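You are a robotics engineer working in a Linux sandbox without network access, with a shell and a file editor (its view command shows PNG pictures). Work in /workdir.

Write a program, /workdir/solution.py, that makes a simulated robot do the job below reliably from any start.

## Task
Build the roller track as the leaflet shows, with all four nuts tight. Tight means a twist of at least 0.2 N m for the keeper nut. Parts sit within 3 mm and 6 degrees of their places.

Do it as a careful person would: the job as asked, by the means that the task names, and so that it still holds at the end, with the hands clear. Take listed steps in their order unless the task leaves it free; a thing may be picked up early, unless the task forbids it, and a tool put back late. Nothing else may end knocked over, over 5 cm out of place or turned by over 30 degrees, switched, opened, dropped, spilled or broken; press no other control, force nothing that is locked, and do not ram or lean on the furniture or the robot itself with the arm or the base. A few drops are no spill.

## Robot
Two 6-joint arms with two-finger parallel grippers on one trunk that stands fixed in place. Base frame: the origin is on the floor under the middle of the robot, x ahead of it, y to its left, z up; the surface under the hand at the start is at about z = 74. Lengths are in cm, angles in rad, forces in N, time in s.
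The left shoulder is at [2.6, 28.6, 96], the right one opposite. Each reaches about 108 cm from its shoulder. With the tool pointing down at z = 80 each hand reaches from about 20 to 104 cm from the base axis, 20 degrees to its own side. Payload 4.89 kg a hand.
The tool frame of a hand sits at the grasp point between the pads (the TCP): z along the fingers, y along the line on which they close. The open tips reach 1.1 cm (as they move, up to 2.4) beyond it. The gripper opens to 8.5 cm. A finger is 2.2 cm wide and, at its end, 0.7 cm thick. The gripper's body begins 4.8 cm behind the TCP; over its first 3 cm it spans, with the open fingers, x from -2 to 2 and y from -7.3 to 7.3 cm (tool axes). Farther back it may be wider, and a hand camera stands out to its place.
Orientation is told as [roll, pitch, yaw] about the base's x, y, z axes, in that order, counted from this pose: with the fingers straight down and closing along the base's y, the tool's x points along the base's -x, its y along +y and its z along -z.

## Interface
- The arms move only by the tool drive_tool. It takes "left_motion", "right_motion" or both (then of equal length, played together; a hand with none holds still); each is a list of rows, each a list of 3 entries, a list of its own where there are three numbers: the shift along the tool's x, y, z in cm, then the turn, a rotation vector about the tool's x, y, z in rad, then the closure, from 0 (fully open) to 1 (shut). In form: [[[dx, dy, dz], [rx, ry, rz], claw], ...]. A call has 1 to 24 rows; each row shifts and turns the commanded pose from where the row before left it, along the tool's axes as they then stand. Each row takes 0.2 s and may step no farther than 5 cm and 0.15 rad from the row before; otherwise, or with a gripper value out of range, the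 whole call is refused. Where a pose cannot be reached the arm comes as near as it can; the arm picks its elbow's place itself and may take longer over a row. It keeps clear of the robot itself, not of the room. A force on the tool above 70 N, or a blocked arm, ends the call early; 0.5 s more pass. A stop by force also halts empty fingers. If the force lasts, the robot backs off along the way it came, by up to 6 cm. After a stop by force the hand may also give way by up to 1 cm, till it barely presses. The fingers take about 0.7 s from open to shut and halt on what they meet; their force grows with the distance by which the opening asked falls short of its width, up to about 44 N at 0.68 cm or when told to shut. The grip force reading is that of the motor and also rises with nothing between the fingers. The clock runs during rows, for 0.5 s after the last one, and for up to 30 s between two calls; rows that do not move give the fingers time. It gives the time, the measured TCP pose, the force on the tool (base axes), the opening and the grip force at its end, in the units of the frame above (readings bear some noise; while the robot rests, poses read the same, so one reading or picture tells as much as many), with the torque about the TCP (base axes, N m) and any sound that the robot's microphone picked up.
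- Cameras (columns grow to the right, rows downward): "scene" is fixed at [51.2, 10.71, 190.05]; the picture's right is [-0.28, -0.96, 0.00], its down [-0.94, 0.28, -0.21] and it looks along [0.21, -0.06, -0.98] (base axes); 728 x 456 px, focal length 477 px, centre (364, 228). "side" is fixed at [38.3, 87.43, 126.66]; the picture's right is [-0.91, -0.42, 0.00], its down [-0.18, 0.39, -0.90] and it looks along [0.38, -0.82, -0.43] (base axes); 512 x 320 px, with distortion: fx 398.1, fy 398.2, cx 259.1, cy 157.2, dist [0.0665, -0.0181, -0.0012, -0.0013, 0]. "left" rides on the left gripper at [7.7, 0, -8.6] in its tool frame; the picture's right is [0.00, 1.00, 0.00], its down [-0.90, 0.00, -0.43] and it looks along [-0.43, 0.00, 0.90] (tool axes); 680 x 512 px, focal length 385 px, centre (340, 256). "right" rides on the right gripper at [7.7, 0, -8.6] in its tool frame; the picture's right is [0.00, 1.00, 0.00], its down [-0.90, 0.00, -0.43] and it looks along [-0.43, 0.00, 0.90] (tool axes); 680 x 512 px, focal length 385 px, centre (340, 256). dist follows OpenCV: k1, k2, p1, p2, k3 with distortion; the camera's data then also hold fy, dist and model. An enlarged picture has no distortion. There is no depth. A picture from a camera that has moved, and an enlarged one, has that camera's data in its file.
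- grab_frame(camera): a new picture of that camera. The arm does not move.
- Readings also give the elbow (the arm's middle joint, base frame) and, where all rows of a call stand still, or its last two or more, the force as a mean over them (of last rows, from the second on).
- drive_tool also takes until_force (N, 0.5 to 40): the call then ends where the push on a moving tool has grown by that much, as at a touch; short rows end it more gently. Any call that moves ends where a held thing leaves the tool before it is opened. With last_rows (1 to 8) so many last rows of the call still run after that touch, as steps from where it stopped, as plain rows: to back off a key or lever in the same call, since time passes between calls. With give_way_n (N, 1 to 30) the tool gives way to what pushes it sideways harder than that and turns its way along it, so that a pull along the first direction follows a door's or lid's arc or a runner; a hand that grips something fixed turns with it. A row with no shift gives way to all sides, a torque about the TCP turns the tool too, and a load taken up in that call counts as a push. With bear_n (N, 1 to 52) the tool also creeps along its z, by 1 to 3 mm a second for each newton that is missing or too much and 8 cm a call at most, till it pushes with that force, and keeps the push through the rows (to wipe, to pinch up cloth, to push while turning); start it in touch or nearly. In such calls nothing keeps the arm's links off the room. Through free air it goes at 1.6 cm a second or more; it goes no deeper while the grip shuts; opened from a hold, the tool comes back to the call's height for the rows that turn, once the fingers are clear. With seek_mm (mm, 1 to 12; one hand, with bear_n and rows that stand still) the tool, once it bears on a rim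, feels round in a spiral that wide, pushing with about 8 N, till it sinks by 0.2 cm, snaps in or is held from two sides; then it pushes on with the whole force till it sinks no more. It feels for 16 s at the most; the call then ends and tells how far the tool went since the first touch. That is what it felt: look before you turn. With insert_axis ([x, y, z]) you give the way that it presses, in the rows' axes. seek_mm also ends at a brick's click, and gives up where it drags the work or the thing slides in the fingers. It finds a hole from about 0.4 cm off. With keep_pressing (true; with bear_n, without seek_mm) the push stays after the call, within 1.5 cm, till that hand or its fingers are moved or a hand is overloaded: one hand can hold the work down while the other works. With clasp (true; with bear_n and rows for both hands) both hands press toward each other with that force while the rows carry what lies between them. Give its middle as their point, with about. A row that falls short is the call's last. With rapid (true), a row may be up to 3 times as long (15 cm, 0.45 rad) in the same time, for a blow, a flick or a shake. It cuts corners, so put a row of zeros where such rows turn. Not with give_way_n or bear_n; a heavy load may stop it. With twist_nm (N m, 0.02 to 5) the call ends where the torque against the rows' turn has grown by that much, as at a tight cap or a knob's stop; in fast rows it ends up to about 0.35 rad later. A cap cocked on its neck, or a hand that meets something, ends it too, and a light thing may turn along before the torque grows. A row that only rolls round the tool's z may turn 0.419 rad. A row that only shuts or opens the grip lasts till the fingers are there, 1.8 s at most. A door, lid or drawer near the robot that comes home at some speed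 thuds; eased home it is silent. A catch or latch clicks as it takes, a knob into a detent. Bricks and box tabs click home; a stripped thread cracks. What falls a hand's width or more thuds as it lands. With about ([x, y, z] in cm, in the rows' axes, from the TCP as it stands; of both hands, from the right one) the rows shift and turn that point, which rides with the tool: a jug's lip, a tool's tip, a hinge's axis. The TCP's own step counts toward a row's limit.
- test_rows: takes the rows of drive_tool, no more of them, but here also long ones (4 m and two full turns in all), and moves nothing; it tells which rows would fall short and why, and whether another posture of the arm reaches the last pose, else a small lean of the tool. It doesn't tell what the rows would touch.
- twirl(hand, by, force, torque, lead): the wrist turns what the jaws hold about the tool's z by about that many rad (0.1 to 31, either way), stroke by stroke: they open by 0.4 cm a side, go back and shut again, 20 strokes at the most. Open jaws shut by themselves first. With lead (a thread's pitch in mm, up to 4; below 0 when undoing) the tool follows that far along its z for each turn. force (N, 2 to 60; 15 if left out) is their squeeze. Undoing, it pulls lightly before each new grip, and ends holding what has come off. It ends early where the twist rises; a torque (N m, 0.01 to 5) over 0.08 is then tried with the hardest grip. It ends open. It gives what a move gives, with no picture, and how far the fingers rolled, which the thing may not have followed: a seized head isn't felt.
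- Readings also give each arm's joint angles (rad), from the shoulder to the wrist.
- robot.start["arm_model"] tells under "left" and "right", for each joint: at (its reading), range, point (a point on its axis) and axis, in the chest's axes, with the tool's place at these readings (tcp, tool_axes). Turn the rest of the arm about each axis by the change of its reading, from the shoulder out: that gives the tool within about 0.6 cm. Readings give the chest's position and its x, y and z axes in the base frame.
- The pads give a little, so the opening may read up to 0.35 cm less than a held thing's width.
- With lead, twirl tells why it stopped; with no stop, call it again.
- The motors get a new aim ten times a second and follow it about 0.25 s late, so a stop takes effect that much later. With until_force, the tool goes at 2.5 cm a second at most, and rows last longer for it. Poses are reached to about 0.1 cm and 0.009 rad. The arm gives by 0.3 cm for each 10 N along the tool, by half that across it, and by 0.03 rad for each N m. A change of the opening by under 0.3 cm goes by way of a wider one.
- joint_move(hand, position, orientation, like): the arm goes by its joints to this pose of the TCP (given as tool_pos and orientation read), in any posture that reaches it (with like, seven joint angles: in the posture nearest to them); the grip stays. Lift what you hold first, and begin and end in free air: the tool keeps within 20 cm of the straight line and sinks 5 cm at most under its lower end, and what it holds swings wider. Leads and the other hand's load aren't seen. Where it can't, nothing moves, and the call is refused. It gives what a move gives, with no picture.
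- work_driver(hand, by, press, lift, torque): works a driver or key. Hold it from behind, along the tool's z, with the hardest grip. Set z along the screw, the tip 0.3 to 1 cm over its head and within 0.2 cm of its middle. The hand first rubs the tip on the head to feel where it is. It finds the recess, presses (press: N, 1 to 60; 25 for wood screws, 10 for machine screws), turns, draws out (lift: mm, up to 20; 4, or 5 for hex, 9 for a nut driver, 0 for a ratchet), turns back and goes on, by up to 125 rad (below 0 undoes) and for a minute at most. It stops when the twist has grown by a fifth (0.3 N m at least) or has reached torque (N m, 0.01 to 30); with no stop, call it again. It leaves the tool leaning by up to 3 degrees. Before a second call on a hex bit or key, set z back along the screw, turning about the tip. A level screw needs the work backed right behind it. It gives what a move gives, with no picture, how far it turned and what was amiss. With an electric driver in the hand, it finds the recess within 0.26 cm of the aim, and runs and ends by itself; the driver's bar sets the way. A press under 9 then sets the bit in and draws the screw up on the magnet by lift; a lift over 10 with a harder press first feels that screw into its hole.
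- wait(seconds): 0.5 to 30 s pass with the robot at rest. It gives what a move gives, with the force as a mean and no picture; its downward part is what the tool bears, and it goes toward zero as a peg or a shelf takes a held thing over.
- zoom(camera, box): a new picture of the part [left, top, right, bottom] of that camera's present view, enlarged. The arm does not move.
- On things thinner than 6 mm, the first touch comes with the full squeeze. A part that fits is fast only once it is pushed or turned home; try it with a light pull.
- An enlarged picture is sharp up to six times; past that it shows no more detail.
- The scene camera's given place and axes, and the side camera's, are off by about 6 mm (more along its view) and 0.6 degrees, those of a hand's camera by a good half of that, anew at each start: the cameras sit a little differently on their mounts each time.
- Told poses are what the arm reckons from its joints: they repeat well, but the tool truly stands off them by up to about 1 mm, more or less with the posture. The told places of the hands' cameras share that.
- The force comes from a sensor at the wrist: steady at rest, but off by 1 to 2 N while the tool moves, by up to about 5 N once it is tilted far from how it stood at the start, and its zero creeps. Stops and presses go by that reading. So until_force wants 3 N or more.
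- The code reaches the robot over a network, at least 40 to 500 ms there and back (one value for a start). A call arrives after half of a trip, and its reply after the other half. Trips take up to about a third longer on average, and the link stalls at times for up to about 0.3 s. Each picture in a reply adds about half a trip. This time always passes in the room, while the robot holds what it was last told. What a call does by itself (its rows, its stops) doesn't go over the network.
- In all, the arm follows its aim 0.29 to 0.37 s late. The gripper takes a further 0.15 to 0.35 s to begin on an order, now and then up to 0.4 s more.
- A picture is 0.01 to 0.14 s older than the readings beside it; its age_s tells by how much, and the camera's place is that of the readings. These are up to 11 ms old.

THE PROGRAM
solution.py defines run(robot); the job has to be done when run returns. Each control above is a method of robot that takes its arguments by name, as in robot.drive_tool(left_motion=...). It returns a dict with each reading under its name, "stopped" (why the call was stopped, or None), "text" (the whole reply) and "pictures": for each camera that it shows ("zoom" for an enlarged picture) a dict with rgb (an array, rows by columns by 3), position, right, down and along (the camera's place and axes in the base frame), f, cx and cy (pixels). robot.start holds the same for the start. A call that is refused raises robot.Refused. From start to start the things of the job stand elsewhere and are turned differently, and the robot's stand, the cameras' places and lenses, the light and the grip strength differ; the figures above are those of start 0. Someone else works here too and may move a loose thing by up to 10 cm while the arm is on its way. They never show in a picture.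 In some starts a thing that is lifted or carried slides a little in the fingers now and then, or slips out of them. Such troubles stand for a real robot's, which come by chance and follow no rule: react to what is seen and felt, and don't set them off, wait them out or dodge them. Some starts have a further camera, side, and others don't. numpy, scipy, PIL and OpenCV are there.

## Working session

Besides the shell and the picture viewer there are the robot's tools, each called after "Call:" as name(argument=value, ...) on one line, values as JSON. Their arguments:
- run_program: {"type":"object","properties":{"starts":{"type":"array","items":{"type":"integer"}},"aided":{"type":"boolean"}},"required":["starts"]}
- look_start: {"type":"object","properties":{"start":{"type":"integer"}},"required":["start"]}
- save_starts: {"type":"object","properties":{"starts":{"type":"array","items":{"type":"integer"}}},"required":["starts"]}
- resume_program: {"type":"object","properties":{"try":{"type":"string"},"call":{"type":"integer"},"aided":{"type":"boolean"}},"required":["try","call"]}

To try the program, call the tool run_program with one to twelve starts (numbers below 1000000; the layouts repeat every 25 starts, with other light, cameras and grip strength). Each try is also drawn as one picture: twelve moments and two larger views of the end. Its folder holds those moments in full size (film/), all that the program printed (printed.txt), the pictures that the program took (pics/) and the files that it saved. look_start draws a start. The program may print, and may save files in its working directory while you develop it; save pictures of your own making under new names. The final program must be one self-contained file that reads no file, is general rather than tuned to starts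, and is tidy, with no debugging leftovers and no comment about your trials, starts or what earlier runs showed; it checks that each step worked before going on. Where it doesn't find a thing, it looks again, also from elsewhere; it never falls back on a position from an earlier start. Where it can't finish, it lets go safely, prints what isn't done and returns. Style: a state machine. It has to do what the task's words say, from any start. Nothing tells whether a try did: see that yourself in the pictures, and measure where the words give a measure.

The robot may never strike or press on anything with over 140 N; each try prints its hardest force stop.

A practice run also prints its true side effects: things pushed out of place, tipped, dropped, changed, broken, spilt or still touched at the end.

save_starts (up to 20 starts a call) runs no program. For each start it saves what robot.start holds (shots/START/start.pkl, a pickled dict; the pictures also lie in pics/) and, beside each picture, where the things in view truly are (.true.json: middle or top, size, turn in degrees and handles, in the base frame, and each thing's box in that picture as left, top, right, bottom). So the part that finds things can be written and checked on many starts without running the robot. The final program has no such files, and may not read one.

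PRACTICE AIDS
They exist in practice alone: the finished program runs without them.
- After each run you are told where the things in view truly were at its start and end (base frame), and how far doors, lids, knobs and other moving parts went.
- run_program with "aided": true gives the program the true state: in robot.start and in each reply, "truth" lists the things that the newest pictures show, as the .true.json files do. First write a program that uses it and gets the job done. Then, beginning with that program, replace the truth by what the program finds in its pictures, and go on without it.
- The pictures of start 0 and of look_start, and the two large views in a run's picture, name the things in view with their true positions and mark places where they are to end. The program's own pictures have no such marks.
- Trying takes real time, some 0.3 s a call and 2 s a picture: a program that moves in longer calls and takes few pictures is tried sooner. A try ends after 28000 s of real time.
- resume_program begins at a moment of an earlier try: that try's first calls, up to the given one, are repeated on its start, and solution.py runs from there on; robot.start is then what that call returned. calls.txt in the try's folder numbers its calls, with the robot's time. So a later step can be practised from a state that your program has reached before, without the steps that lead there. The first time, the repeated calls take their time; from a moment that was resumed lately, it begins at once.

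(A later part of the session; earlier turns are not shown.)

```bash
cd /workdir; cat src/g_spot.py
```

```text
# ----------------------------------------------------------------------------------------------
# Finding the loose parts: colour proposes, edges decide.
# ----------------------------------------------------------------------------------------------

SEARCH_CELL = 0.25
SURE, FAIR, LIKELY, FAINT = 0.68, 0.56, 0.48, 0.36  # levels of credibility
IN_PLACE = 0.27  # how far a part may seem to be off its seat


def colours(world, sight):
    """For each kind, how well each pixel suits it."""
    if sight.colours is None:
        warm, green, bright = tints(sight)
        hue = green / np.maximum(warm, 0.3)
        grey = ramp(warm, 0.08, 0.2) * ramp(warm, 0.7, 0.55)
        plate = np.float32(sight.cover([(PLATE, world.plate)], 2))
        contrast = bright - (np.median(bright[plate > 0]) if plate.any() else 0)
        off_plate = 1 - np.maximum(plate, np.float32(0.5) * sight.cover([(LEAFLET, world.leaflet)]))
        maps = {BLOCK: ramp(warm, 0.55, 0.9) * ramp(hue, 0.06, 0.13) * ramp(hue, 0.37, 0.29),
                BAR: ramp(warm, 0.7, 1.2) * ramp(hue, 0.2, 0.28),
                STOP: ramp(warm, 1.0, 1.3) * ramp(hue, 0.15, 0.09),
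                ROLLER: grey * (off_plate + plate * ramp(contrast, 0.0, 0.25)),
                GUIDE: grey * (off_plate * ramp(bright, -0.8, -0.2) + plate * ramp(contrast, 0.05, 0.4)),
                NUT: grey * (off_plate * ramp(bright, 0.2, -0.1) + plate * ramp(contrast, -0.05, -0.3))}
        sight.colours = {kind: (255 * suits).astype(np.uint8) for kind, suits in maps.items()}
    return sight.colours


def footprint(kind, T):
    """A filter that responds to the part's outline from above, filled, amid something else."""
    flat = kind.skin @ T[:2, :3].T / SEARCH_CELL
    half = math.ceil(abs(flat).max()) + 4
    inside = np.zeros((2 * half + 1,) * 2, np.uint8)
    for hull in kind.shape.hulls:
        corners = np.round(hull @ T[1::-1, :3].T / SEARCH_CELL + half).astype(np.int32)
        cv2.fillConvexPoly(inside, cv2.convexHull(corners), 1)
    near, far = (cv2.dilate(inside, np.ones((k, k))) for k in (3, 7))
    return (inside / inside.sum() - 0.8 * (far - near) / (far - near).sum()).astype(np.float32)


def proposals(world, kind, sights, known, region):
    """Places in a region of the table where a kind's colour shows, best first, each with likely poses."""
    x, y = (np.arange(low, high, SEARCH_CELL) for low, high in region.T)
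    cells = np.stack(np.meshgrid(x, y, [0], indexing="ij"), -1)[:, :, 0]
    ground = apply(world.plate, cells + 0.9 * Z * (abs(cells[..., :2]) < PLATE.high[:2]).all(-1, keepdims=True))
    unexplained = [1 - sight.cover(sight.blockers + [part.body for part in known], 2) for sight in sights]
    scores, lies, top = [], [], np.float32(0)
    for rank, rest in enumerate(kind.rests):
        points = ground + rest[:3, 3]
        votes, total = np.zeros(cells.shape[:2]), 1e-9
        for sight, free in zip(sights, unexplained):
            pixels = sight.project(points)
            weight = sight.frames(pixels) * sample(free, pixels) * unit(sight.eye - points)[..., 2] ** 6
            votes, total = votes + weight * sample(colours(world, sight)[kind], pixels) / 255, total + weight
        votes = ((votes / total) ** 1.5).astype(np.float32)
        for yaw in kind.yaws(rest):
            lies.append((rank, turn(yaw * Z) @ rest))
            score = cv2.filter2D(votes, -1, footprint(kind, lies[-1][1]), borderType=cv2.BORDER_CONSTANT)
            scores.append(cv2.convertScaleAbs(np.maximum(score, 0), alpha=255))
            top = np.maximum(top, score)
    peaks = np.argwhere((top == cv2.dilate(top, np.ones((9, 9)))) & (top > 0.12))
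    for i, j in sorted(peaks, key=lambda peak: -top[tuple(peak)]):
        here = np.array([score[i, j] for score in scores]) / 255
        fair = [k for k in np.argsort(-here) if here[k] > 0.55 * top[i, j]]
        yield [(lies[k][0], world.plate @ shifted(lies[k][1], cells[i, j])) for k in fair[:12 if kind.is_long else 72]]


def clearest(sights, kind, T, others, count):
    """The pictures that show most of a part; of a bar, those that show an end, if any do."""
    points = apply(T, kind.skin[:30]) + 0.3 * Z
    if kind is BAR:
        ends = apply(T, [hole + s * X for hole in BAR_HOLES for s in SIDES]) + 0.6 * Z
        sights = [sight for sight in sights if sight.sees(ends, others).any()] or sights
    shown = [(sight.sees(points, others).mean() ** 2 * sight.scale(T[:3, 3]) * unit(sight.eye - T[:3, 3])[2] ** 2, sight)
             for sight in sights]
    return [sight for merit, sight in sorted(shown, key=lambda entry: -entry[0])[:count] if merit > 1]


def refit(world, kind, T, sights, others, slack):
    """A part's pose from its edges; one that lies flat on the table is kept so."""
    if kind is BAR:
        T = fit(kind.shape, T, sights, (1, 1, 0.02, 1e-3, 1e-3, 0.2), slack, None, others)
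        T = lock_on(kind.shape, T, sights, np.arange(-2.5, 2.5, 0.1)[:, None] * T[:3, 1], others)[1]
    for rest in kind.rests:
        for flip in kind.flips:
            up = (rest @ flip)[2, :3]
            if kind.axis is not None and abs(up[kind.axis]) < 0.5:
                up = unit(T[2, :3] * (np.arange(3) != kind.axis))
            if T[2, :3] @ up > math.cos(0.015) and abs(world.height(T[:3, 3]) - rest[2, 3]) < 0.2:
                T = pose((*T[:2, 3], world.plate[2, 3] + rest[2, 3]), swing(T[:3, :3] @ up, Z) @ T[:3, :3])
                return fit(kind.shape, T, sights, (1, 1, 0.02, 1e-3, 1e-3, 0.2), slack, None, others)
    return fit(kind.shape, T, sights, (1, 1, 0.3, 0.08, 0.08, 0.2), slack, None, others)


def credibility(world, kind, T, sights, others):
    """How well a part at this pose explains the pictures, by edges and by colour, from 0 to 1."""
    suits = [np.zeros(1)]
    for sight in sights:
        points = apply(T, kind.skin[:300] * 0.85)
        suits.append(sample(colours(world, sight)[kind], sight.project(points[sight.sees(points, others)])) / 255)
    return support(kind.shape, T, sights, others, 0.07) * (0.5 + 0.5 * ramp(np.concatenate(suits).mean(), 0.1, 0.55))


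def overlaps(kind, T, bodies):
    points = apply(T, kind.skin[:400])
    return any((shape.distance(apply(inv(B), points)) < -0.25).mean() > 0.04 for shape, B in bodies)


def examine(world, kind, guesses, sights, known, relief):
    """The best pose of a part near some guesses, with its credibility."""
    others = world.fixtures() + [part.body for part in known]
    views = clearest(sights, kind, relief.lay(kind, guesses[0][1]), others, 3)
    shifts = grid(0.5 + 0.1 * kind.half.max(), 0.18) @ world.plate[:3, :3].T
    tries = [(*lock_on(kind.shape, relief.lay(kind, T), views[:2], shifts, others), rank, T) for rank, T in guesses]
    results = []
    for rank in {entry[2] for entry in tries}:
        _, locked, _, T = best([entry for entry in tries if entry[2] == rank])
        starts = [relief.lay(kind, pose(locked[:3, 3], T[:3, :3])), locked]
        if rank == guesses[0][0]:
            starts.append(relief.lay(kind, guesses[0][1]))
        for start in starts:
            T_fit = refit(world, kind, start, views, others, 0.3 + 0.03 * kind.half.max())
            merit = credibility(world, kind, T_fit, views, others) - 0.05 * (rank > 0)
            results.append((merit * (not overlaps(kind, T_fit, others)), T_fit))
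    return best(results)


def yellow_depth(world, sight, bars):
    """For each pixel, about how many cm it lies inside a patch of a bar's colour; nought where that can't be told."""
    yellow = cv2.morphologyEx(np.uint8(colours(world, sight)[BAR] > 110), cv2.MORPH_CLOSE, np.ones((13, 13)))
    inside, outside = (cv2.distanceTransform(mask, cv2.DIST_L2, 3) for mask in (yellow, 1 - yellow))
    return np.clip((inside - outside) * 27 / sight.f, -0.6, 1) * (1 - sight.cover(sight.blockers + bars, 3))


def trace_bar(world, sights, bars):
    """The pose of the line in space that runs through most yellow, apart from the given bars, or None.

    A population of lines, each given by its two ends, is bred towards it."""
    rng = np.random.default_rng(0)
    fields = [(sight, yellow_depth(world, sight, bars)) for sight in sights]
    seeds = [(sight, np.argwhere(field > 0.25)[:, ::-1]) for sight, field in fields]
    lines = [sight.onto(rng.choice(pixels, (1500, 2)), world.plate[2, 3] + rng.uniform(0.5, 8, (1500, 2, 1)))
             for sight, pixels in seeds if len(pixels) > 100]
    if len(lines) < 2:
        return None
    lines = np.vstack(lines)
    for noise in np.geomspace(1, 0.03, 40):
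        lines[..., 2] = np.clip(lines[..., 2], world.plate[2, 3] + 0.4, world.plate[2, 3] + 14)
        along = unit(lines[:, 1] - lines[:, 0])
        along *= np.sign(along @ along[0])[:, None]
        points = lines.mean(1)[:, None] + np.linspace(-12.9, 12.9, 18)[:, None] * along[:, None]
        views = [(sight.project(points), sight, field) for sight, field in fields]
        scores = sum((sample(field, pixels) * sight.frames(pixels)).sum(1) for pixels, sight, field in views)
        fittest = points[np.argsort(-scores)[:60]][:, [0, -1]]
        a, b, c = rng.choice(fittest, (3, 300))
        lines = np.vstack([fittest, a + 0.6 * (b - c) + rng.normal(0, noise, a.shape)])
    along = unit(lines[0, 1] - lines[0, 0])
    across = unit(np.cross(along, Z))
    return pose(lines[0].mean(0), np.transpose([across, along, np.cross(across, along)]))


def examine_bars(world, sights, known, relief):
    """Credibilities and poses of bars, which may lie flat, lean on something or stand on edge."""
    others = world.fixtures() + [part.body for part in known]
    bars = [body for body in others if body[0] is BAR.shape]
    while (traced := trace_bar(world, sights, bars)) is not None:
        views = clearest(sights, BAR, traced, others, 3)
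        starts = [relief.lay(BAR, pose(traced[:3, 3], swing(traced[:3, 2], Z) @ traced[:3, :3]))]
        starts += [traced @ turn(roll * Y) for roll in np.arange(-2, 4) * np.pi / 6]
        fits = [refit(world, BAR, T, views, others, 0.5) for T in starts]
        merit, T = best((credibility(world, BAR, T, views, others) * (not overlaps(BAR, T, others)) - 0.08 * (k > 0), T)
                        for k, T in enumerate(fits))
        bars.append((BAR.shape, T if merit > LIKELY else traced))
        yield merit, T


def spot(world, kind, sights, wanted, region=TABLE_TOP, without=()):
    """Up to so many parts of a kind that the pictures show, other than the known ones."""
    known = [part for part in world.parts if part not in without]
    relief = Relief(world.plate, [body for body in world.bodies(without) if body[0] is not LEAFLET])
    found = []
    for guesses in itertools.islice(proposals(world, kind, sights, known, region), 2 * wanted + 6):
        if sum(merit > SURE for merit, _ in found) < wanted:
            found.append(examine(world, kind, guesses, sights, known, relief))
    if kind is BAR:
        found += itertools.islice(examine_bars(world, sights, known, relief), wanted + 1)
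    parts = []
    for merit, T in sorted(found, key=lambda entry: -entry[0]):
        if merit > LIKELY and len(parts) < wanted and not overlaps(kind, T, [part.body for part in parts]):
            parts.append(Part(kind, T))
    return parts


def around(world, place, reach):
    """The region of the table about a place."""
    return np.clip(apply(inv(world.plate), place)[:2] + np.array([[-reach], [reach]]), *TABLE_TOP)


def realign(world, sight, others):
    """Corrects a picture's camera by the plate's edges in it. Returns where the plate stands by the arm's readings."""
    plate = fit(PLATE, world.plate, [sight], (0.2, 0.2, 0.1, 0.003, 0.003, 0.005), 0.25, None, others)
    sight.camera = world.plate @ inv(plate) @ sight.camera
    sight.blockers = [(shape, world.plate @ inv(plate) @ T) for shape, T in sight.blockers]
    return plate


def showing(sights, kind, T, others, share):
    """The pictures that would show so much of a part."""
    return [sight for sight in sights if sight.sees(apply(T, kind.skin[:60]) + 0.3 * Z, others).mean() > share]


def examine_seat(world, kind, seat, sights, without=()):
    """The credibility and the pose of a part that is in a seat, or clearly caught on the way into it."""
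    seated, others = world.seat_pose(kind, seat), world.bodies(without)
    views = clearest(sights, kind, seated, others, 2)
    tries = []
    for rise in np.arange(0, kind.entry, 0.45):
        T = fit(kind.shape, shifted(seated, rise * Z), views, (0.05, 0.05, 0.03, 3e-3, 3e-3, 0.015), 0.15, None, others)
        merit = credibility(world, kind, T, views, others)
        tries.append((merit - 0.15 * (rise > 0), merit, T))
    return best(tries)[1:]


def is_seated(world, kind, seat, sights, without=()):
    merit, T = examine_seat(world, kind, seat, sights, without)
    return merit > LIKELY and kind.apart(world.seat_pose(kind, seat), T)[0] < IN_PLACE


def recognise(world, part, sights):
    """Finds a loose part again, where it was or near by; tells whether it did."""
    kind, others = part.kind, world.bodies([part])
    if part.stud is not None:
        merit, part.pose = examine_seat(world, kind, part.stud, sights, [part])
        return merit > FAIR
    views = clearest(sights, kind, part.pose, others, 3)
    tries = [refit(world, kind, part.pose, views, others, 0.35)]
    merits = [credibility(world, kind, tries[0], views, others) + 0.05]
    if merits[0] < SURE + 0.1:
        for found in spot(world, kind, sights, 1, around(world, part.place, 10 + kind.half.max()), [part]):
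            tries.append(found.pose)
            merits.append(credibility(world, kind, found.pose, clearest(sights, kind, found.pose, others, 3), others))
    merit, part.pose = best(zip(merits, tries))
    return merit > LIKELY


def adopt(world, kind, sights):
    """Takes note of missing parts that turn out to be in or on a seat."""
    for seat in world.free_seats(kind):
        T = world.seat_pose(kind, seat)
        views = showing(sights, kind, T, world.bodies(), 0.4)
        if world.missing(kind) and views and not any(norm(part.place - T[:3, 3]) < 1.5 for part in world.loose(kind)):
            merit, seen = examine_seat(world, kind, seat, views)
            if merit > SURE:
                part = Part(kind, seen)
                if kind is NUT:
                    part.stud = seat
                elif kind.apart(T, seen)[0] < IN_PLACE:
                    part.pose, part.seat = T, seat
                world.parts.append(part)


def review(world, sights, region):
    """Brings the loose parts in a region up to date with new pictures, and looks for the missing ones."""
    for part in world.loose():
        near = (abs(apply(inv(world.plate), part.place)[:2] - region.mean(0)) < np.diff(region, axis=0) / 2).all()
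        views = showing(sights, part.kind, part.pose, world.bodies([part]), 0.7)
        if near and views and not recognise(world, part, views):
            world.parts.remove(part)
    for kind in (BAR, STOP, ROLLER, BLOCK, GUIDE, NUT):
        adopt(world, kind, sights)
        if world.missing(kind):
            world.parts += spot(world, kind, sights, world.missing(kind), region)


def fit_held(kind, hold, sight, others):
    """The pose of a part between the fingers, where it may have slid or turned, and its support."""
    expected, axes = sight.tool @ inv(hold), sight.tool[:3, :3]
    steady = fit(kind.shape, expected, [sight], (0.2, 0.1, 0.05, 0.01, 0.01, 0.03), 0.2, axes, others)
    pads = shifted(sight.tool, 1.5 * axes[:, 2])
    tries = [lock_on(kind.shape, pads @ turn(angle * Y) @ inv(pads) @ expected, [sight],
                     grid(1.2, 0.1, axes[:, 0], axes[:, 2]), others) for angle in np.arange(-8, 9) * 0.05]
    starts = [steady] + [T for _, T in sorted(tries, key=lambda entry: -entry[0])[:2]]
    slid = [fit(kind.shape, T, [sight], (0.5, 0.1, 0.5, 0.02, 0.1, 0.03), 0.2, axes, others) for T in starts]
    fits = []
    for T in (steady, *slid):
        shown = support(kind.shape, T, [sight], others, 0.03)
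        doubt = 0.1 * (T is not steady) + 0.7 * angle_between(T, expected) + 0.1 * abs((T - expected)[:3, 3] @ axes[:, 0])
        fits.append((shown - doubt, shown, T))
    return best(fits)[1:]
```

```bash
cd /workdir; cat src/h_plan.py
```

```text
# ----------------------------------------------------------------------------------------------
# Choosing what to take, how to hold it and where to put it.
# ----------------------------------------------------------------------------------------------

PICK_SWEEP, RELEASE_SWEEP = 0.35, 0.3  # how far each finger stands off the part, at the least
HOVER = 0.35  # how far above its entry a part is lined up
NUT_TILT = 0.14  # how far the hand may tilt while it turns a nut
DRAGGED = 0.0  # the width of the grip that stands for dragging a part under the shut fingers
Move = collections.namedtuple("Move", "cost arm part width pick room goal seat")
Grasps = collections.namedtuple("Grasps", "poses widths costs")
Holds = collections.namedtuple("Holds", "cost tool room")


def tilt_of(T):
    return np.arccos(np.clip(-T[..., 2, 2], -1, 1))


def is_in_close_view(points):
    """Which points in the tool's frame the hand's camera sees from about straight on."""
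    local = apply(inv(MOUNT), points)
    return abs(local[:, 1] / local[:, 2] + 0.35) < 0.18


@functools.lru_cache(None)
def grasps(kind):
    """Ways to hold a kind of part, up to its likenesses, as tool poses in its frame."""
    pad = np.array([(x, 0, z) for x in np.arange(-1.05, 1.1, 0.1) for z in np.arange(-3.55, -0.1, 0.1)])
    length = np.eye(3)[kind.half.argmax()]
    steepest = 45 if kind.is_long else 90 if kind in (GUIDE, STOP) else 180
    angles = np.r_[-steepest:steepest + 1:7.5, (-5, -2.5, 2.5, 5) if kind is NUT else ()]
    found = []
    ways = [(pinch, rot(angle * pinch) @ -(X if pinch is Z else Z))
            for pinch in kind.pinches for angle in np.radians([0] if kind.axis == pinch.argmax() else angles)]
    for pinch, ahead in ways:
        R = np.array([np.cross(pinch, ahead), pinch, ahead]).T
        width, face = 2 * kind.half @ pinch, (kind.shape.high @ pinch - 0.02) * Y
        for depth, offset in itertools.product(kind.depths, kind.offsets):
            is_for_turning_over = kind is NUT and offset != 0
            if is_for_turning_over and not 0.5 < ahead @ Z < 0.9:
                continue
            tip = depth * R[:, 2] + offset * length
            contact = (pad + face) @ R.T + tip
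            contact = contact[kind.shape.distance(contact) < 0.02]
            G = pose(tip - finger_tip(width) * R[:, 2], R)
            x, _, z = apply(inv(G), kind.skin).T
            if len(contact) > (24 if is_for_turning_over else 35) and not (z < -4.2 - 3 * ramp(abs(x), 2.5, 5)).any():
                lever = norm(contact.mean(0) * (1 - pinch))
                is_blind = kind is BAR and not is_in_close_view(apply(inv(G), BAR_HOLES)).any()
                found.append((G, width, math.log(500 / len(contact)) + 0.25 * lever + 0.02 * lever ** 2 + 2.5 * is_blind))
    return Grasps(*[np.array(column) for column in zip(*found)])


def holds(relief, arm, kind, T, sweep, rise=1.5, among=slice(None), ways=None):
    """For each grasp, the best way for an arm to hold a part at T with it, and to lift it by so much."""
    poses, widths, _ = ways or grasps(kind)
    tools = kind.likenesses(T)[:, None] @ poses
    tilt, lean = tilt_of(tools), abs(tools[..., 2, 1])
    possible = np.zeros(tilt.shape, bool)
    possible[:, among] = True
    possible &= (tilt < 1.1) & (lean < 0.6)
    possible[possible] = arm.reaches(shifted(tools[possible], rise * Z), 0.2)
    spare, roll, _ = arm.posture(tools[possible])
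    strain = np.where(possible, 2 * tilt + 2 * tilt ** 2 + 2 * lean, np.inf)
    strain[possible] += 0.05 * abs(roll) + ramp(abs(roll), 2.4, 3) + 0.4 * ramp(spare, 2.5, 0.5)
    strain[possible] += arm.distrust(tools[possible])
    every = np.arange(len(poses))
    found = Holds(np.full(len(poses), np.inf), tools[0].copy(), np.zeros(len(poses), int))
    for choice, width in itertools.product(strain.argsort(0), set(widths)):
        k = every[(strain[choice, every] < found.cost) & (widths == width)]
        if len(k):
            room = relief.grade_arm(arm, tools[choice[k], k], hand_points(width, sweep))
            room *= relief.has_room(arm, arm.within_reach(shifted(tools[choice[k], k], (CRUISE + 1) * Z)))
            cost = strain[choice[k], k] + np.array([np.inf, 1.2, 0.3, 0])[room]
            better = cost < found.cost[k]
            k = k[better]
            found.cost[k], found.tool[k], found.room[k] = cost[better], tools[choice[k], k], room[better]
    return found


def cheapest(moves):
    return min((move for move in moves if move and np.isfinite(move.cost)), key=lambda move: move.cost, default=None)


def is_by_plate(points):
    return (abs(points[:, :2]) < PLATE.high[:2] + 4).all(1).any()


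def gets_shut_in(world, arms, part):
    """Whether a part would be hard to pick up once the seats that may come before its own are filled."""
    if not is_by_plate(apply(inv(world.plate) @ part.pose, part.kind.skin)):
        return False
    built = [Part(kind, world.plate @ seat) for kind in KINDS[:KINDS.index(part.kind) + 1] for seat in kind.seats]
    relief = Relief(world.plate, world.fixtures() + [other.body for other in built if not world.are_near(part, other, 0.4)])
    return all(holds(relief, arm, part.kind, part.pose, PICK_SWEEP).room.max() < 2 for arm in arms)


def top_of(part, offset):
    """The middle of a part's top, or of a bar's top so far along it."""
    section = part.kind.shape.corners * (1, part.kind is not BAR, 1)
    return apply(part.pose, offset * Y) + (section @ part.pose[2, :3]).max() * Z


def trail(part, offset, direction, path):
    """Poses of a part that is dragged by a spot; where that is off its middle, the far end trails behind."""
    T, spot = part.pose, top_of(part, offset)
    lead = np.sign(offset) * T[:3, 1] if offset else direction
    angle = math.atan2(np.cross(lead, direction)[2], lead @ direction)
    turns = angle - 2 * np.arctan(math.tan(angle / 2) * np.exp(-path / (abs(offset) + BAR.half[1])))
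    return np.array([pose(spot + gone * direction, rot(a * Z)) @ shifted(T, -spot) for gone, a in zip(path, turns)])


def remembered(method):
    """Makes a planner's method work out each answer only once."""
    def recall(self, *arguments):
        if (method, arguments) not in self.memory:
            self.memory[method, arguments] = method(self, *arguments)
        return self.memory[method, arguments]
    return recall


class Planner:
    """Plans the next move of a part of one kind, in the world as it stands, without some of its parts."""

    def __init__(self, world, arms, kind, without=()):
        self.world, self.arms, self.kind, self.without = world, arms, kind, list(without)
        self.grasps = grasps(kind)
        self.memory = {}

    @remembered
    def relief(self, part):
        return self.world.relief([part, *self.without])

    @remembered
    def picks(self, arm, part):
        """Holds of a part where it lies, unless another lies on it."""
        relief = self.relief(part)
        found = holds(relief, arm, self.kind, part.pose, PICK_SWEEP)
        is_buried = relief.lay(self.kind, part.pose)[2, 3] > part.place[2] + 1.2 and any(
            other.place[2] > part.place[2] and self.world.are_near(part, other, 0.5)
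            for other in self.world.loose() if other not in [part, *self.without])
        return found._replace(cost=found.cost + (np.inf if is_buried else 0))

    @remembered
    def puts(self, arm, seat):
        """Holds of a part in a seat, unless something lies over it."""
        world, kind = self.world, self.kind
        goal = world.seat_pose(kind, seat)
        found = holds(self.relief(None), arm, kind, goal, RELEASE_SWEEP, kind.entry + HOVER)
        loose = Relief(world.plate, [part.body for part in world.loose() if part not in self.without])
        extra = np.inf if loose.headroom(apply(goal, kind.skin), 1).min() < 0 else 0
        if kind is NUT:
            extra += np.where(tilt_of(found.tool) < NUT_TILT, 8 * tilt_of(found.tool), np.inf)
        return found._replace(cost=found.cost + extra)

    def move(self, arm, part, puts, seat, extra=0.0):
        """The best move that takes a part and ends in one of the given holds."""
        picks = self.picks(arm, part)
        cost = picks.cost + self.grasps.costs + puts.cost + extra
        k = cost.argmin()
        cost = cost[k] + 0.005 * norm(picks.tool[k, :3, 3] - puts.tool[k, :3, 3]) + 0.2 * self.arms.index(arm)
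        return Move(cost, arm, part, self.grasps.widths[k], picks.tool[k], picks.room[k], puts.tool[k], seat)

    def direct(self, parts, seats):
        """A move straight to a seat; the hardest seat comes first, while there is a choice of parts."""
        moves = [cheapest(self.move(arm, part, self.puts(arm, seat), seat) for arm in self.arms for part in parts)
                 for seat in seats]
        return max(filter(None, moves), key=lambda move: move.cost, default=None)

    def spots(self, part, towards, rest):
        """Some spots on the free table, the handiest first, each as a list of poses that rest there."""
        world, kind, relief = self.world, self.kind, self.relief(part)
        cells = np.array([(x, y, 0) for x in np.arange(-21, 18, 3.0) for y in np.arange(-48, 49, 3.0)])
        places = apply(world.plate, cells)
        reach = np.array([norm((places - arm.base)[:, :2]) for arm in self.arms]).max(0)
        cost = 0.3 * norm(places - part.place) + norm(places - towards) + 3 * np.maximum(reach - 84, 0)
        yaws = np.arange(0, kind.yaws(rest).max() + 0.01, np.pi / 4)
        ring = np.array([rot(angle * Z)[0] for angle in np.arange(12) * np.pi / 6])
        used = []
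        for k in np.argsort(cost):
            if len(used) < 24 and all(norm(cells[k] - cell) > 5 for cell in used):
                poses = []
                for T in [pose(cells[k], rot(yaw * Z)) @ rest for yaw in yaws]:
                    outline = apply(T, kind.skin[:100]) * (1, 1, 0)
                    rim = apply(world.plate, np.vstack([outline, *(outline + 3 * ring[:, None])]))
                    if relief.is_on_table(rim) and relief.headroom(rim, 2).min() > -0.05 and not is_by_plate(outline):
                        poses.append(world.plate @ T)
                if poses:
                    used.append(cells[k])
                    yield poses

    def relay(self, part, seats, rest):
        """A move to a spot on the table, from where the part can go on to one of the seats, if any are given."""
        onward = [(arm, self.puts(arm, seat).cost + self.grasps.costs) for arm in self.arms for seat in seats]
        takers = {arm: np.isfinite(self.picks(arm, part).cost) for arm in self.arms}
        if not any(map(np.any, takers.values())) or (seats and not any(np.isfinite(c).any() for _, c in onward)):
            return None
        towards = self.world.seat_pose(self.kind, seats[0])[:3, 3] if seats else part.place
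        hold_at = functools.partial(holds, self.relief(part), kind=self.kind, sweep=PICK_SWEEP)
        moves = []
        for poses in self.spots(part, towards, rest):
            for T in poses:
                later = min([(cost + hold_at(arm, T=T, among=np.isfinite(cost)).cost).min() for arm, cost in onward],
                            default=0.0)
                if np.isfinite(later):
                    moves += [self.move(arm, part, hold_at(arm, T=T, among=among), None, later)
                              for arm, among in takers.items()]
            if sum(np.isfinite(move.cost) for move in moves) >= 4:
                break
        return cheapest(moves)

    def drag(self, part):
        """A move that draws a part along under the shut fingers, to where it can be picked up."""
        kind, relief = self.kind, self.relief(part)
        core = kind.skin[:200] * (1 - 0.33 / kind.half)
        is_rolling = kind.axis is not None and not kind.is_upright_round(part.pose)
        moves = []
        for offset, angle in itertools.product((0, -6, 6, -11, 11) if kind is BAR else (0,), np.arange(16) * np.pi / 8):
            direction = self.world.plate[:3, :3] @ rot(angle * Z)[0]
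            risk = 3 * norm(np.cross(direction, part.pose[:3, kind.axis])) if is_rolling else 0
            for length in (1.5, 2, 2.5, 3, 4, 5.5, 8, 11, 16, 22):
                path = np.arange(0.5, length + 0.1, 0.5)
                poses = trail(part, offset, direction, path)
                points = apply(poses, core)
                is_open = relief.headroom(points, 0).min() > 0 and relief.is_on_table(points[-1])
                move = self.stroke(part, offset, path[:, None] * direction) if is_open else None
                if move is None:
                    break
                picks = [holds(relief, arm, kind, relief.lay(kind, poses[-1]), PICK_SWEEP) for arm in self.arms]
                later = min((found.cost + self.grasps.costs).min() for found in picks)
                moves.append(move._replace(cost=move.cost + later + risk + 0.25 * length))
                if max(found.room.max() for found in picks) == 3:
                    break
        return cheapest(moves)

    @remembered
    def presses(self, arm, part, offset):
        """The best tool poses that put the shut fingers' lowest edge on a part's top, and their costs."""
        tilts = [0 * Z] + [tilt * rot(k * np.pi / 4 * Z)[0] for tilt in (0.06, 0.13, 0.25, 0.4, 0.6, 0.8) for k in range(8)]
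        turns = self.world.plate[:3, :3] @ [rot(tilt) @ rot(k * np.pi / 8 * Z) @ DOWN for tilt in tilts for k in range(16)]
        edges = np.clip(-5 * turns[:, 2], -1, 1) * (1.1, 0.7, 0) + finger_tip(0) * Z
        tools = np.array([pose(top_of(part, offset) - R @ edge, R) for R, edge in zip(turns, edges)])
        cost = 3 * tilt_of(tools) + 0.1 * abs(arm.posture(tools)[1]) + arm.distrust(tools)
        cost += sum(self.tightness(arm, part, shifted(tools, rise * Z)) for rise in (0, 1))
        cost[~self.relief(part).has_room(arm, arm.within_reach(shifted(tools, CRUISE * Z)))] = np.inf
        keep = np.argsort(cost)[:min(40, np.isfinite(cost).sum())]
        return tools[keep], cost[keep]

    def tightness(self, arm, part, tools):
        """A cost for how little room the shut hand has at each of an array of poses."""
        room = self.relief(part).grade_arm(arm, tools, hand_points(DRAGGED)) * arm.reaches(tools, 0.2)
        return np.array([np.inf, 0.5, 0.1, 0])[room]

    def stroke(self, part, offset, shifts):
        """The best move that presses on a part and takes the fingers along a path."""
        moves = []
        for arm in self.arms:
            tools, cost = self.presses(arm, part, offset)
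            if len(tools):
                cost = cost + np.max([self.tightness(arm, part, shifted(tools, shift)) for shift in shifts[::-2]], 0)
                tool = tools[cost.argmin()]
                moves.append(Move(cost.min(), arm, part, DRAGGED, tool, 0, shifted(tool, shifts[-1]), None))
        return cheapest(moves)

    def parking(self, move, hold):
        """A tool pose that has a part on or just over the free table, with the hold that the hand has on it."""
        way = Grasps(hold[None], np.array([move.width]), np.zeros(1))
        for gap, rest in itertools.product((0.2, 0.6, 1.2), self.kind.rests):
            for T in itertools.chain.from_iterable(self.spots(move.part, move.part.place, rest)):
                found = holds(self.relief(move.part), move.arm, self.kind, shifted(T, gap * Z), RELEASE_SWEEP, ways=way)
                if np.isfinite(found.cost[0]):
                    return found.tool[0]
        return None


def candidate_moves(world, arms, kind):
    """Moves towards filling a kind's seats, or None for each way that is barred, in the order of preference."""
    parts, seats = world.loose(kind), world.free_seats(kind)
    for part in parts:
        if part.stud is not None:
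            yield Planner(world, arms, kind, [part]).direct([part], [part.stud])
    parts = [part for part in parts if part.stud is None]
    planner = Planner(world, arms, kind)
    for part in world.loose():
        if part.stud is None and gets_shut_in(world, arms, part):
            yield planner.direct([part], seats) if part.kind is kind else None
            yield Planner(world, arms, part.kind).relay(part, [], part.kind.rests[0])
    yield planner.direct(parts, seats)
    for rest, part in itertools.product(kind.rests, parts):
        yield planner.relay(part, seats, rest)
    sites = parts + [Part(kind, world.seat_pose(kind, seat)) for seat in seats]
    for other in sorted(world.loose(), key=lambda other: (other.shifts, other not in parts, -other.place[2])):
        if other.stud is None and other.shifts < 6 and any(world.are_near(site, other, 4) for site in sites):
            planner = Planner(world, arms, other.kind)
            for rest in other.kind.rests + [TOPPLING_BAR] * (other.kind is BAR):
                yield planner.relay(other, [], rest)
            yield planner.drag(other)


def plan(world, arms, kind):
    """The next move: freeing a part, to a seat, by way of the table, turning a part over, or clearing the way."""
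    return next(filter(None, candidate_moves(world, arms, kind)), None)
```

```bash
cd /workdir; cat src/i_job.py
```

```text
# ----------------------------------------------------------------------------------------------
# The job, as a state machine.
# ----------------------------------------------------------------------------------------------

PITCH = 1.25  # mm
TIGHT, TIGHT_ENOUGH = 0.35, 0.26  # N m: the torque for the nuts, and the least that will do if the fingers slip
PLATE_FOUND = 0.42  # the share of the plate's edges that has to show
NUT_START = 0.74  # how far above its seat a nut meets the thread
MOST_MOVES, MOST_SEARCHES, MOST_TRIES = 80, 4, 3


def backward(tool):
    """The way out of a grip: as nearly up as the pads allow."""
    return unit(Z - tool[2, 1] * tool[:3, 1])


def torque_reached(report):
    """The torque that the report of a twirl tells of."""
    slipped_at = re.search(r"at about ([\d.]+) N m", report)
    return TIGHT if "torque asked for" in report else float(slipped_at[1]) if slipped_at else 0.0


def told_sight(picture):
    """A picture with the camera's pose as the robot tells it."""
    return Sight(picture, pose(picture["position"], np.transpose([picture[k] for k in ("right", "down", "along")])))


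class Job:
    """Each state is a method that returns the next state. Between moves, the hands are at cruising height."""

    def __init__(self, robot):
        self.robot, self.readings = robot, dict(robot.start)
        self.arms = [Arm(robot, self.readings, side) for side in ("right", "left")]
        self.world = World()
        self.overviews = [robot.start["pictures"]["scene"]]  # pictures to look for the plate in
        self.overview = None  # the one that shows it best
        self.move = None
        self.hold = None  # the tool's pose in the frame of the part that is being moved
        self.target = None  # the pose that this part is to get
        self.goal = None  # the tool's pose that gives it that
        self.hint = None  # where to look first for something that has gone astray
        self.inspected = 0  # how many kinds of parts have been checked as a whole
        self.moves = self.searches = self.tries = 0

    def run(self):
        state = self.locate
        while state:
            try:
                state = state()
            except self.robot.Refused as refusal:
                self.note(f"a call was refused: {refusal}")
                state = None if state == self.finish else self.finish

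    # Helpers

    def note(self, text):
        print(f"{self.readings['clock']:6.0f} s  {text}")

    def park(self, arm):
        if norm(arm.tool[:3, 3] - arm.home[:3, 3]) > 3:
            arm.drive(route(self.world, arm, arm.home) or [arm.aim])

    def travel(self, arm, goal, load=None):
        """Takes a hand to cruising height above a pose, with the other arm out of the way."""
        poses = route(self.world, arm, goal, load)
        if poses is None:
            return False
        for other in self.arms:
            if other is not arm:
                self.park(other)
        return arm.drive(poses)

    def busy_first(self):
        return sorted(self.arms, key=lambda arm: arm is not self.move.arm)

    def view(self, arms, target, distance, direction):
        """A list with a picture of a point in the plate's frame, or an empty one if no hand gets there."""
        world = self.world
        for arm, T in viewpoints(world, arms, apply(world.plate, target), distance, world.plate[:3, :3] @ direction)[:6]:
            arm.aim_fingers(FULL_OPENING)
            if self.travel(arm, T):
                return [arm.look()]
        return []

    def scan(self, sides, offset=0):
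        """Pictures of the halves of the table."""
        sights = []
        for side in sides:
            for x, y in ((-12, 24), (-12, 47), (11, 47), (11, 24), (15, 0), (-15, 0))[:6 if side < 0 else 4]:
                sights += self.view(self.arms[::-side], (x + offset, side * y - offset, 0), 31, (0.1 * offset, 0, -1))
        return sights

    def is_holding(self):
        """Whether the part is in the fingers; after a stop they first get time to close on nothing."""
        arm = self.move.arm
        if self.readings["stopped"] and arm.claw == 1:
            arm.set_fingers(0)
        return arm.claw == 1 and -0.6 < arm.opening - self.move.width < 0.25

    def height_left(self):
        return self.move.arm.tool[2, 3] - self.goal[2, 3]

    def watch(self):
        """Looks how the part sits in the fingers, and sets the goal by that; tells whether it could be made out."""
        world, move = self.world, self.move
        part, sight = move.part, move.arm.look()
        merit, T = fit_held(part.kind, self.hold, sight, world.bodies())
        if merit > FAINT:
            self.hold = inv(T) @ sight.tool
        part.pose, target = sight.tool @ inv(self.hold), self.target
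        if move.seat is not None:
            plate = realign(world, sight, [other.body for other in (part, *world.parts)])
            target = part.kind.nearest(plate @ part.kind.seats[move.seat], target)
        self.goal = target @ self.hold
        return merit > FAINT

    def can_seat(self):
        """Whether the hold, as it now is, will do to bring the part into its seat."""
        arm, kind = self.move.arm, self.move.part.kind
        poses = shifted(np.array([self.goal] * 2), np.outer((0.25, kind.entry), Z))
        room = self.world.relief().grade_arm(arm, poses, hand_points(self.move.width))
        off_axis = norm(inv(self.hold)[:2, 3])
        is_askew = kind is NUT and (tilt_of(self.goal) > NUT_TILT + 0.03 or off_axis > 0.25)
        return room.min() > 0 and arm.reaches(poses, -0.1).all() and not is_askew

    def withdraw(self):
        """Opens the fingers a little and takes them up to cruising height."""
        arm = self.move.arm
        if arm.claw == 1:
            arm.set_fingers(max(self.move.width, arm.opening) + 2 * RELEASE_SWEEP)
        if self.world.height(arm.aim[:3, 3]) < 2 * CRUISE:
            arm.go(arm.within_reach(shifted(arm.aim, 2.5 * backward(arm.aim))[None])[0], 1.0)
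        self.travel(arm, arm.aim)

    def setback(self, text, is_lost=False):
        """Ends a move that went wrong, and has the place looked at again."""
        part = self.move.part
        self.note(f"{part.kind.name}: {text}")
        if not is_lost:
            self.move.arm.troubles.append(self.move.pick)
        self.hint, self.inspected = part.place, max(self.inspected - is_lost, 0)
        if is_lost and part in self.world.parts:
            self.world.parts.remove(part)
        self.withdraw()
        return self.search

    def slipped(self):
        self.move.part.pose = self.move.arm.tool @ inv(self.hold)
        return self.setback("it slipped out of the fingers", is_lost=True)

    # States: finding things

    def locate(self):
        """Finds the plate and the leaflet roughly."""
        world, sights = self.world, [told_sight(picture) for picture in self.overviews]
        plate, shown, self.overview = max([(*match_plate(sight, guess_plate(sight)[1], 2.5), sight) for sight in sights],
                                          key=lambda entry: entry[1])
        if shown < PLATE_FOUND:
            return self.step_aside
        world.plate = pose((*plate[:2, 3], TABLE_HEIGHT), plate[:3, :3])
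        self.overview.camera = world.plate @ inv(plate) @ self.overview.camera
        world.leaflet = find_leaflet([self.overview], world.plate)
        choose_homes(world, self.arms)
        return self.survey

    def step_aside(self):
        """Draws the hands back from over the table, and takes new pictures with every camera."""
        self.world.plate = None
        self.searches += 1
        if self.searches > MOST_SEARCHES:
            return self.finish
        for arm in self.arms:
            out = (arm.tool[:3, 3] - arm.base) * (1, 1, 0)
            arm.go(pose(arm.base + unit(out) * max(norm(out) - 10, 36) + 16 * Z, arm.aim[:3, :3]), 4.0)
        self.overviews = [self.robot.grab_frame(camera=name)["pictures"][name] for name in self.robot.start["pictures"]]
        return self.locate

    def survey(self):
        """Looks over the whole table from close by, calibrates the hands' cameras and finds the parts."""
        world, sights, close = self.world, [], []
        for arm in self.arms:
            sights += self.scan([arm.outward])
            for angle in (-1.3, 0.3, 1.9):
                close += self.view([arm], (0, 4 * arm.outward, 2), 26, rot(-arm.outward * angle * Z) @ (0.4, 0, -1))
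        sights += close
        for arm in self.arms:
            own = [sight for sight in sights if sight.arm is arm] or [arm.look()]
            arm.tint = np.median([table_tint(sight) for sight in own], 0)
            arm.mount = pose(np.median([find_fingers(sight)[:3, 3] for sight in own[:4]], 0), MOUNT[:3, :3])
            for sight in own:
                sight.camera = sight.tool @ arm.mount
        if not close:
            return self.step_aside
        rough = best([match_plate(sight, world.plate, 3.0)[::-1] for sight in close])[1]
        plate = calibrate(sights, rough, [(LEAFLET, world.leaflet)])
        if support(PLATE, plate, close) < PLATE_FOUND:
            return self.step_aside
        self.overview.camera = plate @ inv(world.plate) @ self.overview.camera
        world.plate = plate
        world.leaflet = find_leaflet([self.overview, *sights], plate)
        review(world, sights, TABLE_TOP)
        self.note(f"found {len(world.parts)} parts")
        return self.choose

    def search(self):
        """Looks about the place of a mishap, and if that doesn't help, over the whole table from new angles."""
        world, hint, self.hint = self.world, self.hint, None
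        if hint is not None:
            target = apply(inv(world.plate), hint) * (1, 1, 0) + 3 * Z
            sights = [sight for direction in ((0, 0.35, -1), (0.5, 0, -1), (0, -0.35, -1))
                      for sight in self.view(self.busy_first(), target, 29, direction)]
            review(world, sights, around(world, hint, 25))
        if hint is None or world.missing(self.move.part.kind):
            review(world, self.scan(SIDES, 3 * (-1) ** self.searches * ((self.searches + 1) // 2)), TABLE_TOP)
        return self.choose

    def choose(self):
        """Picks the next move, in the leaflet's order."""
        world = self.world
        complete = len(list(itertools.takewhile(lambda kind: not world.free_seats(kind), KINDS)))
        self.inspected = min(self.inspected, complete)
        self.moves += 1
        if self.inspected == len(KINDS) or self.moves > MOST_MOVES:
            return self.finish
        if self.inspected < complete:
            return self.inspect
        move = plan(world, self.arms, KINDS[complete]) if world.loose(KINDS[complete]) else None
        if move is None:
            self.searches += 1
            for arm in self.arms:
                arm.troubles.clear()
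            return self.search if self.searches <= MOST_SEARCHES else self.finish
        self.move, self.tries = move, 0
        self.hold = inv(move.part.pose) @ move.pick
        self.target = move.goal @ inv(self.hold)
        return self.approach

    # States: moving a part

    def approach(self):
        """Brings the hand above the part and looks whether it's still there."""
        world, move = self.world, self.move
        arm, part, before = move.arm, move.part, move.part.pose
        arm.aim_fingers(move.width + 2 * (PICK_SWEEP + (0, 0, 0.2, 0.6)[move.room]))
        if not self.travel(arm, shifted(move.pick, (8 if part.kind is BAR else 3) * backward(move.pick))):
            return self.setback("no way to it")
        if not recognise(world, part, [arm.look()]):
            part.pose = before
            return self.setback("not where it was", is_lost=True)
        distance, angle = part.kind.apart(before, part.pose)
        part.pose = part.kind.nearest(part.pose, before)
        if distance > 1.5:
            self.hint = part.place
            return self.search
        if distance > 0.3 or angle > 0.1:
            return self.choose
        return self.drag if move.width == DRAGGED else self.grip

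    def drag(self):
        """Presses the shut fingers on the part and draws it along, then has it looked at again."""
        move = self.move
        arm, part, press = move.arm, move.part, move.part.pose @ self.hold
        arm.set_fingers(0)
        above = shifted(press, 2 * Z)
        arm.drive([*line(arm.aim, above), *line(above, shifted(press, -0.6 * Z), 0.5)], until_force=TOUCH)
        if arm.tool[2, 3] - press[2, 3] > 0.7:
            return self.setback("something is in the fingers' way")
        arm.shift((move.goal - move.pick)[:3, 3], 0.6, bear_n=10, insert_axis=(-arm.aim[2, :3]).tolist())
        arm.shift(Z)
        arm.troubles.append(move.pick)
        part.pose = self.target
        part.shifts += 1
        self.withdraw()
        self.note(f"{part.kind.name} dragged clear")
        self.hint = part.place
        return self.search

    def grip(self):
        """Lowers the fingers round the part and shuts them."""
        arm, part = self.move.arm, self.move.part
        pick = part.pose @ self.hold
        above = arm.within_reach(shifted(pick, 3 * backward(pick))[None])[0]
        arm.drive([*line(arm.aim, above), *line(above, pick, 1.0)], until_force=TOUCH)
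        if not self.readings["stopped"]:
            arm.home_in(pick, 0.07)
        if norm(arm.tool[:3, 3] - pick[:3, 3]) > 0.3:
            return self.setback("something is in the fingers' way")
        self.hold = inv(part.pose) @ arm.tool
        arm.set_fingers(0)
        if not self.is_holding():
            return self.setback("the fingers missed it")
        self.hold[:3, 3] -= (self.hold[:3, 3] @ self.hold[:3, 1]) * self.hold[:3, 1]
        self.world.parts.remove(part)
        return self.carry if part.stud is None else self.tighten

    def carry(self):
        move = self.move
        load = apply(inv(self.hold), move.part.kind.skin[:150])
        arrived = self.travel(move.arm, self.target @ self.hold, load)
        if not self.is_holding():
            return self.slipped()
        if not arrived:
            return self.put_aside
        return self.set_down if move.seat is None else self.line_up

    def put_aside(self):
        """Gives up the part's target for a spot on the table, from where it can be taken afresh."""
        move = self.move
        part = move.part
        self.note(f"{part.kind.name}: to be taken afresh")
        part.pose = move.arm.tool @ inv(self.hold)
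        self.tries += 1
        goal = Planner(self.world, self.arms, part.kind).parking(move, self.hold)
        if goal is None or self.tries > MOST_TRIES + 2:
            self.lower()
            return self.setback("put down where the hand was", is_lost=True)
        self.move, self.target = move._replace(seat=None), goal @ inv(self.hold)
        return self.carry

    def lower(self):
        """Lowers what the hand holds till something takes its weight."""
        arm = self.move.arm
        arm.shift(-self.world.height(arm.aim[:3, 3]) * Z, 1.0, until_force=TOUCH)

    def set_down(self):
        """Puts the part on the table."""
        arm = self.move.arm
        self.watch()
        above, below = shifted(self.goal, 3 * Z), shifted(self.goal, -1.5 * Z)
        arm.drive([*line(arm.aim, above), *line(above, below, 0.5)], until_force=TOUCH)
        return self.let_go

    def let_go(self):
        """Leaves the part on the table, and looks how it lies."""
        arm, part = self.move.arm, self.move.part
        if not self.is_holding():
            return self.slipped()
        part.pose = arm.tool @ inv(self.hold)
        self.withdraw()
        self.world.parts.append(part)
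        part.shifts += 1
        if not recognise(self.world, part, [arm.look()]):
            return self.setback("not where it was put", is_lost=True)
        self.note(f"{part.kind.name} set down on the table")
        return self.choose

    def line_up(self):
        """Brings the part just above its seat, by sight."""
        arm, kind = self.move.arm, self.move.part.kind
        for _ in range(5):
            if not self.is_holding():
                return self.slipped()
            if not self.watch():
                break
            if not self.can_seat():
                return self.put_aside
            above = shifted(self.goal, (kind.entry + HOVER) * Z)
            if norm(above[:3, 3] - arm.tool[:3, 3]) < 0.35 and angle_between(above, arm.tool) < 0.03:
                arm.home_in(above, 0.045, apply(inv(self.hold), kind.half * Y))
                return self.insert
            arm.go(above, 1.0, until_force=TOUCH)
        arm.troubles.append(self.move.goal)
        return self.put_aside

    def insert(self):
        """Slides the part home, or a nut onto its stud; where it lands on a rim, it feels for the hole."""
        arm, kind = self.move.arm, self.move.part.kind
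        for _ in range(3):
            before = self.height_left()
            arm.shift(-(before + 0.25) * Z, 0.3 if kind is NUT else 0.5, until_force=TOUCH)
            if self.height_left() < 0.2 + NUT_START * (kind is NUT) or self.height_left() > before - 0.15:
                break
        if kind is not NUT and self.height_left() > 0.2 and self.is_holding():
            arm.drive([arm.aim] * 2, bear_n=10, seek_mm=4, insert_axis=(-arm.aim[2, :3]).tolist())
        if not self.is_holding():
            return self.slipped()
        if kind is NUT and abs(self.height_left() - NUT_START) < 0.25:
            return self.tighten
        if kind is not NUT and self.height_left() < 0.35:
            return self.confirm
        arm.shift((kind.entry + HOVER - self.height_left()) * Z, 1.0)
        self.tries += 1
        if self.tries < MOST_TRIES:
            return self.line_up
        arm.troubles.append(self.move.goal)
        return self.put_aside

    def tighten(self):
        """Runs a nut down its stud till the torque is reached."""
        arm, part = self.move.arm, self.move.part
        for _ in range(6):
            arm.take_in(self.robot.twirl(hand=arm.side, by=25, torque=TIGHT, lead=PITCH), True)
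            if self.readings["stopped"]:
                break
        arm.aim_fingers(arm.opening)
        if torque_reached(self.readings["stopped"] or "") < TIGHT_ENOUGH:
            part.pose = self.target
            return self.setback("it didn't get tight", is_lost=True)
        return self.confirm

    def confirm(self):
        """Lets go, and looks whether the part sits in its place."""
        world, move = self.world, self.move
        part = move.part
        self.withdraw()
        sight = move.arm.look()
        part.pose = world.seat_pose(part.kind, move.seat)
        realign(world, sight, [other.body for other in (part, *world.parts)])
        if not is_seated(world, part.kind, move.seat, [sight]):
            return self.setback("not in its place", is_lost=True)
        part.seat, part.stud = move.seat, None
        world.parts.append(part)
        self.note(f"{part.kind.name} in place")
        self.searches = 0
        return self.choose

    # States: checking and ending

    def inspect(self):
        """Checks the parts that have been built in and could have been knocked out again."""
        world = self.world
        parts = [part for part in world.parts if part.seat is not None and not world.is_locked(part)]
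        sights = [sight for side in SIDES if parts
                  for sight in self.view(self.busy_first(), (0, 9 * side, 4), 25, (0.2, 0, -1))]
        for sight in sights:
            realign(world, sight, [part.body for part in world.parts])
        for part in parts:
            views = showing(sights, part.kind, part.pose, world.bodies([part]), 0.6)
            if views and not is_seated(world, part.kind, part.seat, views, [part]):
                self.note(f"{part.kind.name}: no longer in its place")
                world.parts.remove(part)
                self.move, self.hint = self.move._replace(part=part), part.place
                return self.search
        self.inspected += 1
        return self.choose

    def finish(self):
        """Lets go of anything still held, clears the hands away and tells what is left undone."""
        if self.world.plate is None:
            print("Not done: the base plate wasn't found, so nothing was built.")
            return None
        for kind in KINDS:
            if self.world.free_seats(kind):
                print(f"Not done: {len(self.world.free_seats(kind))} of the {kind.name}s not in place.")
        if self.move and self.is_holding():
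            self.lower()
            self.withdraw()
        for arm in self.arms:
            self.park(arm)
        return None


def run(robot):
    Job(robot).run()
```

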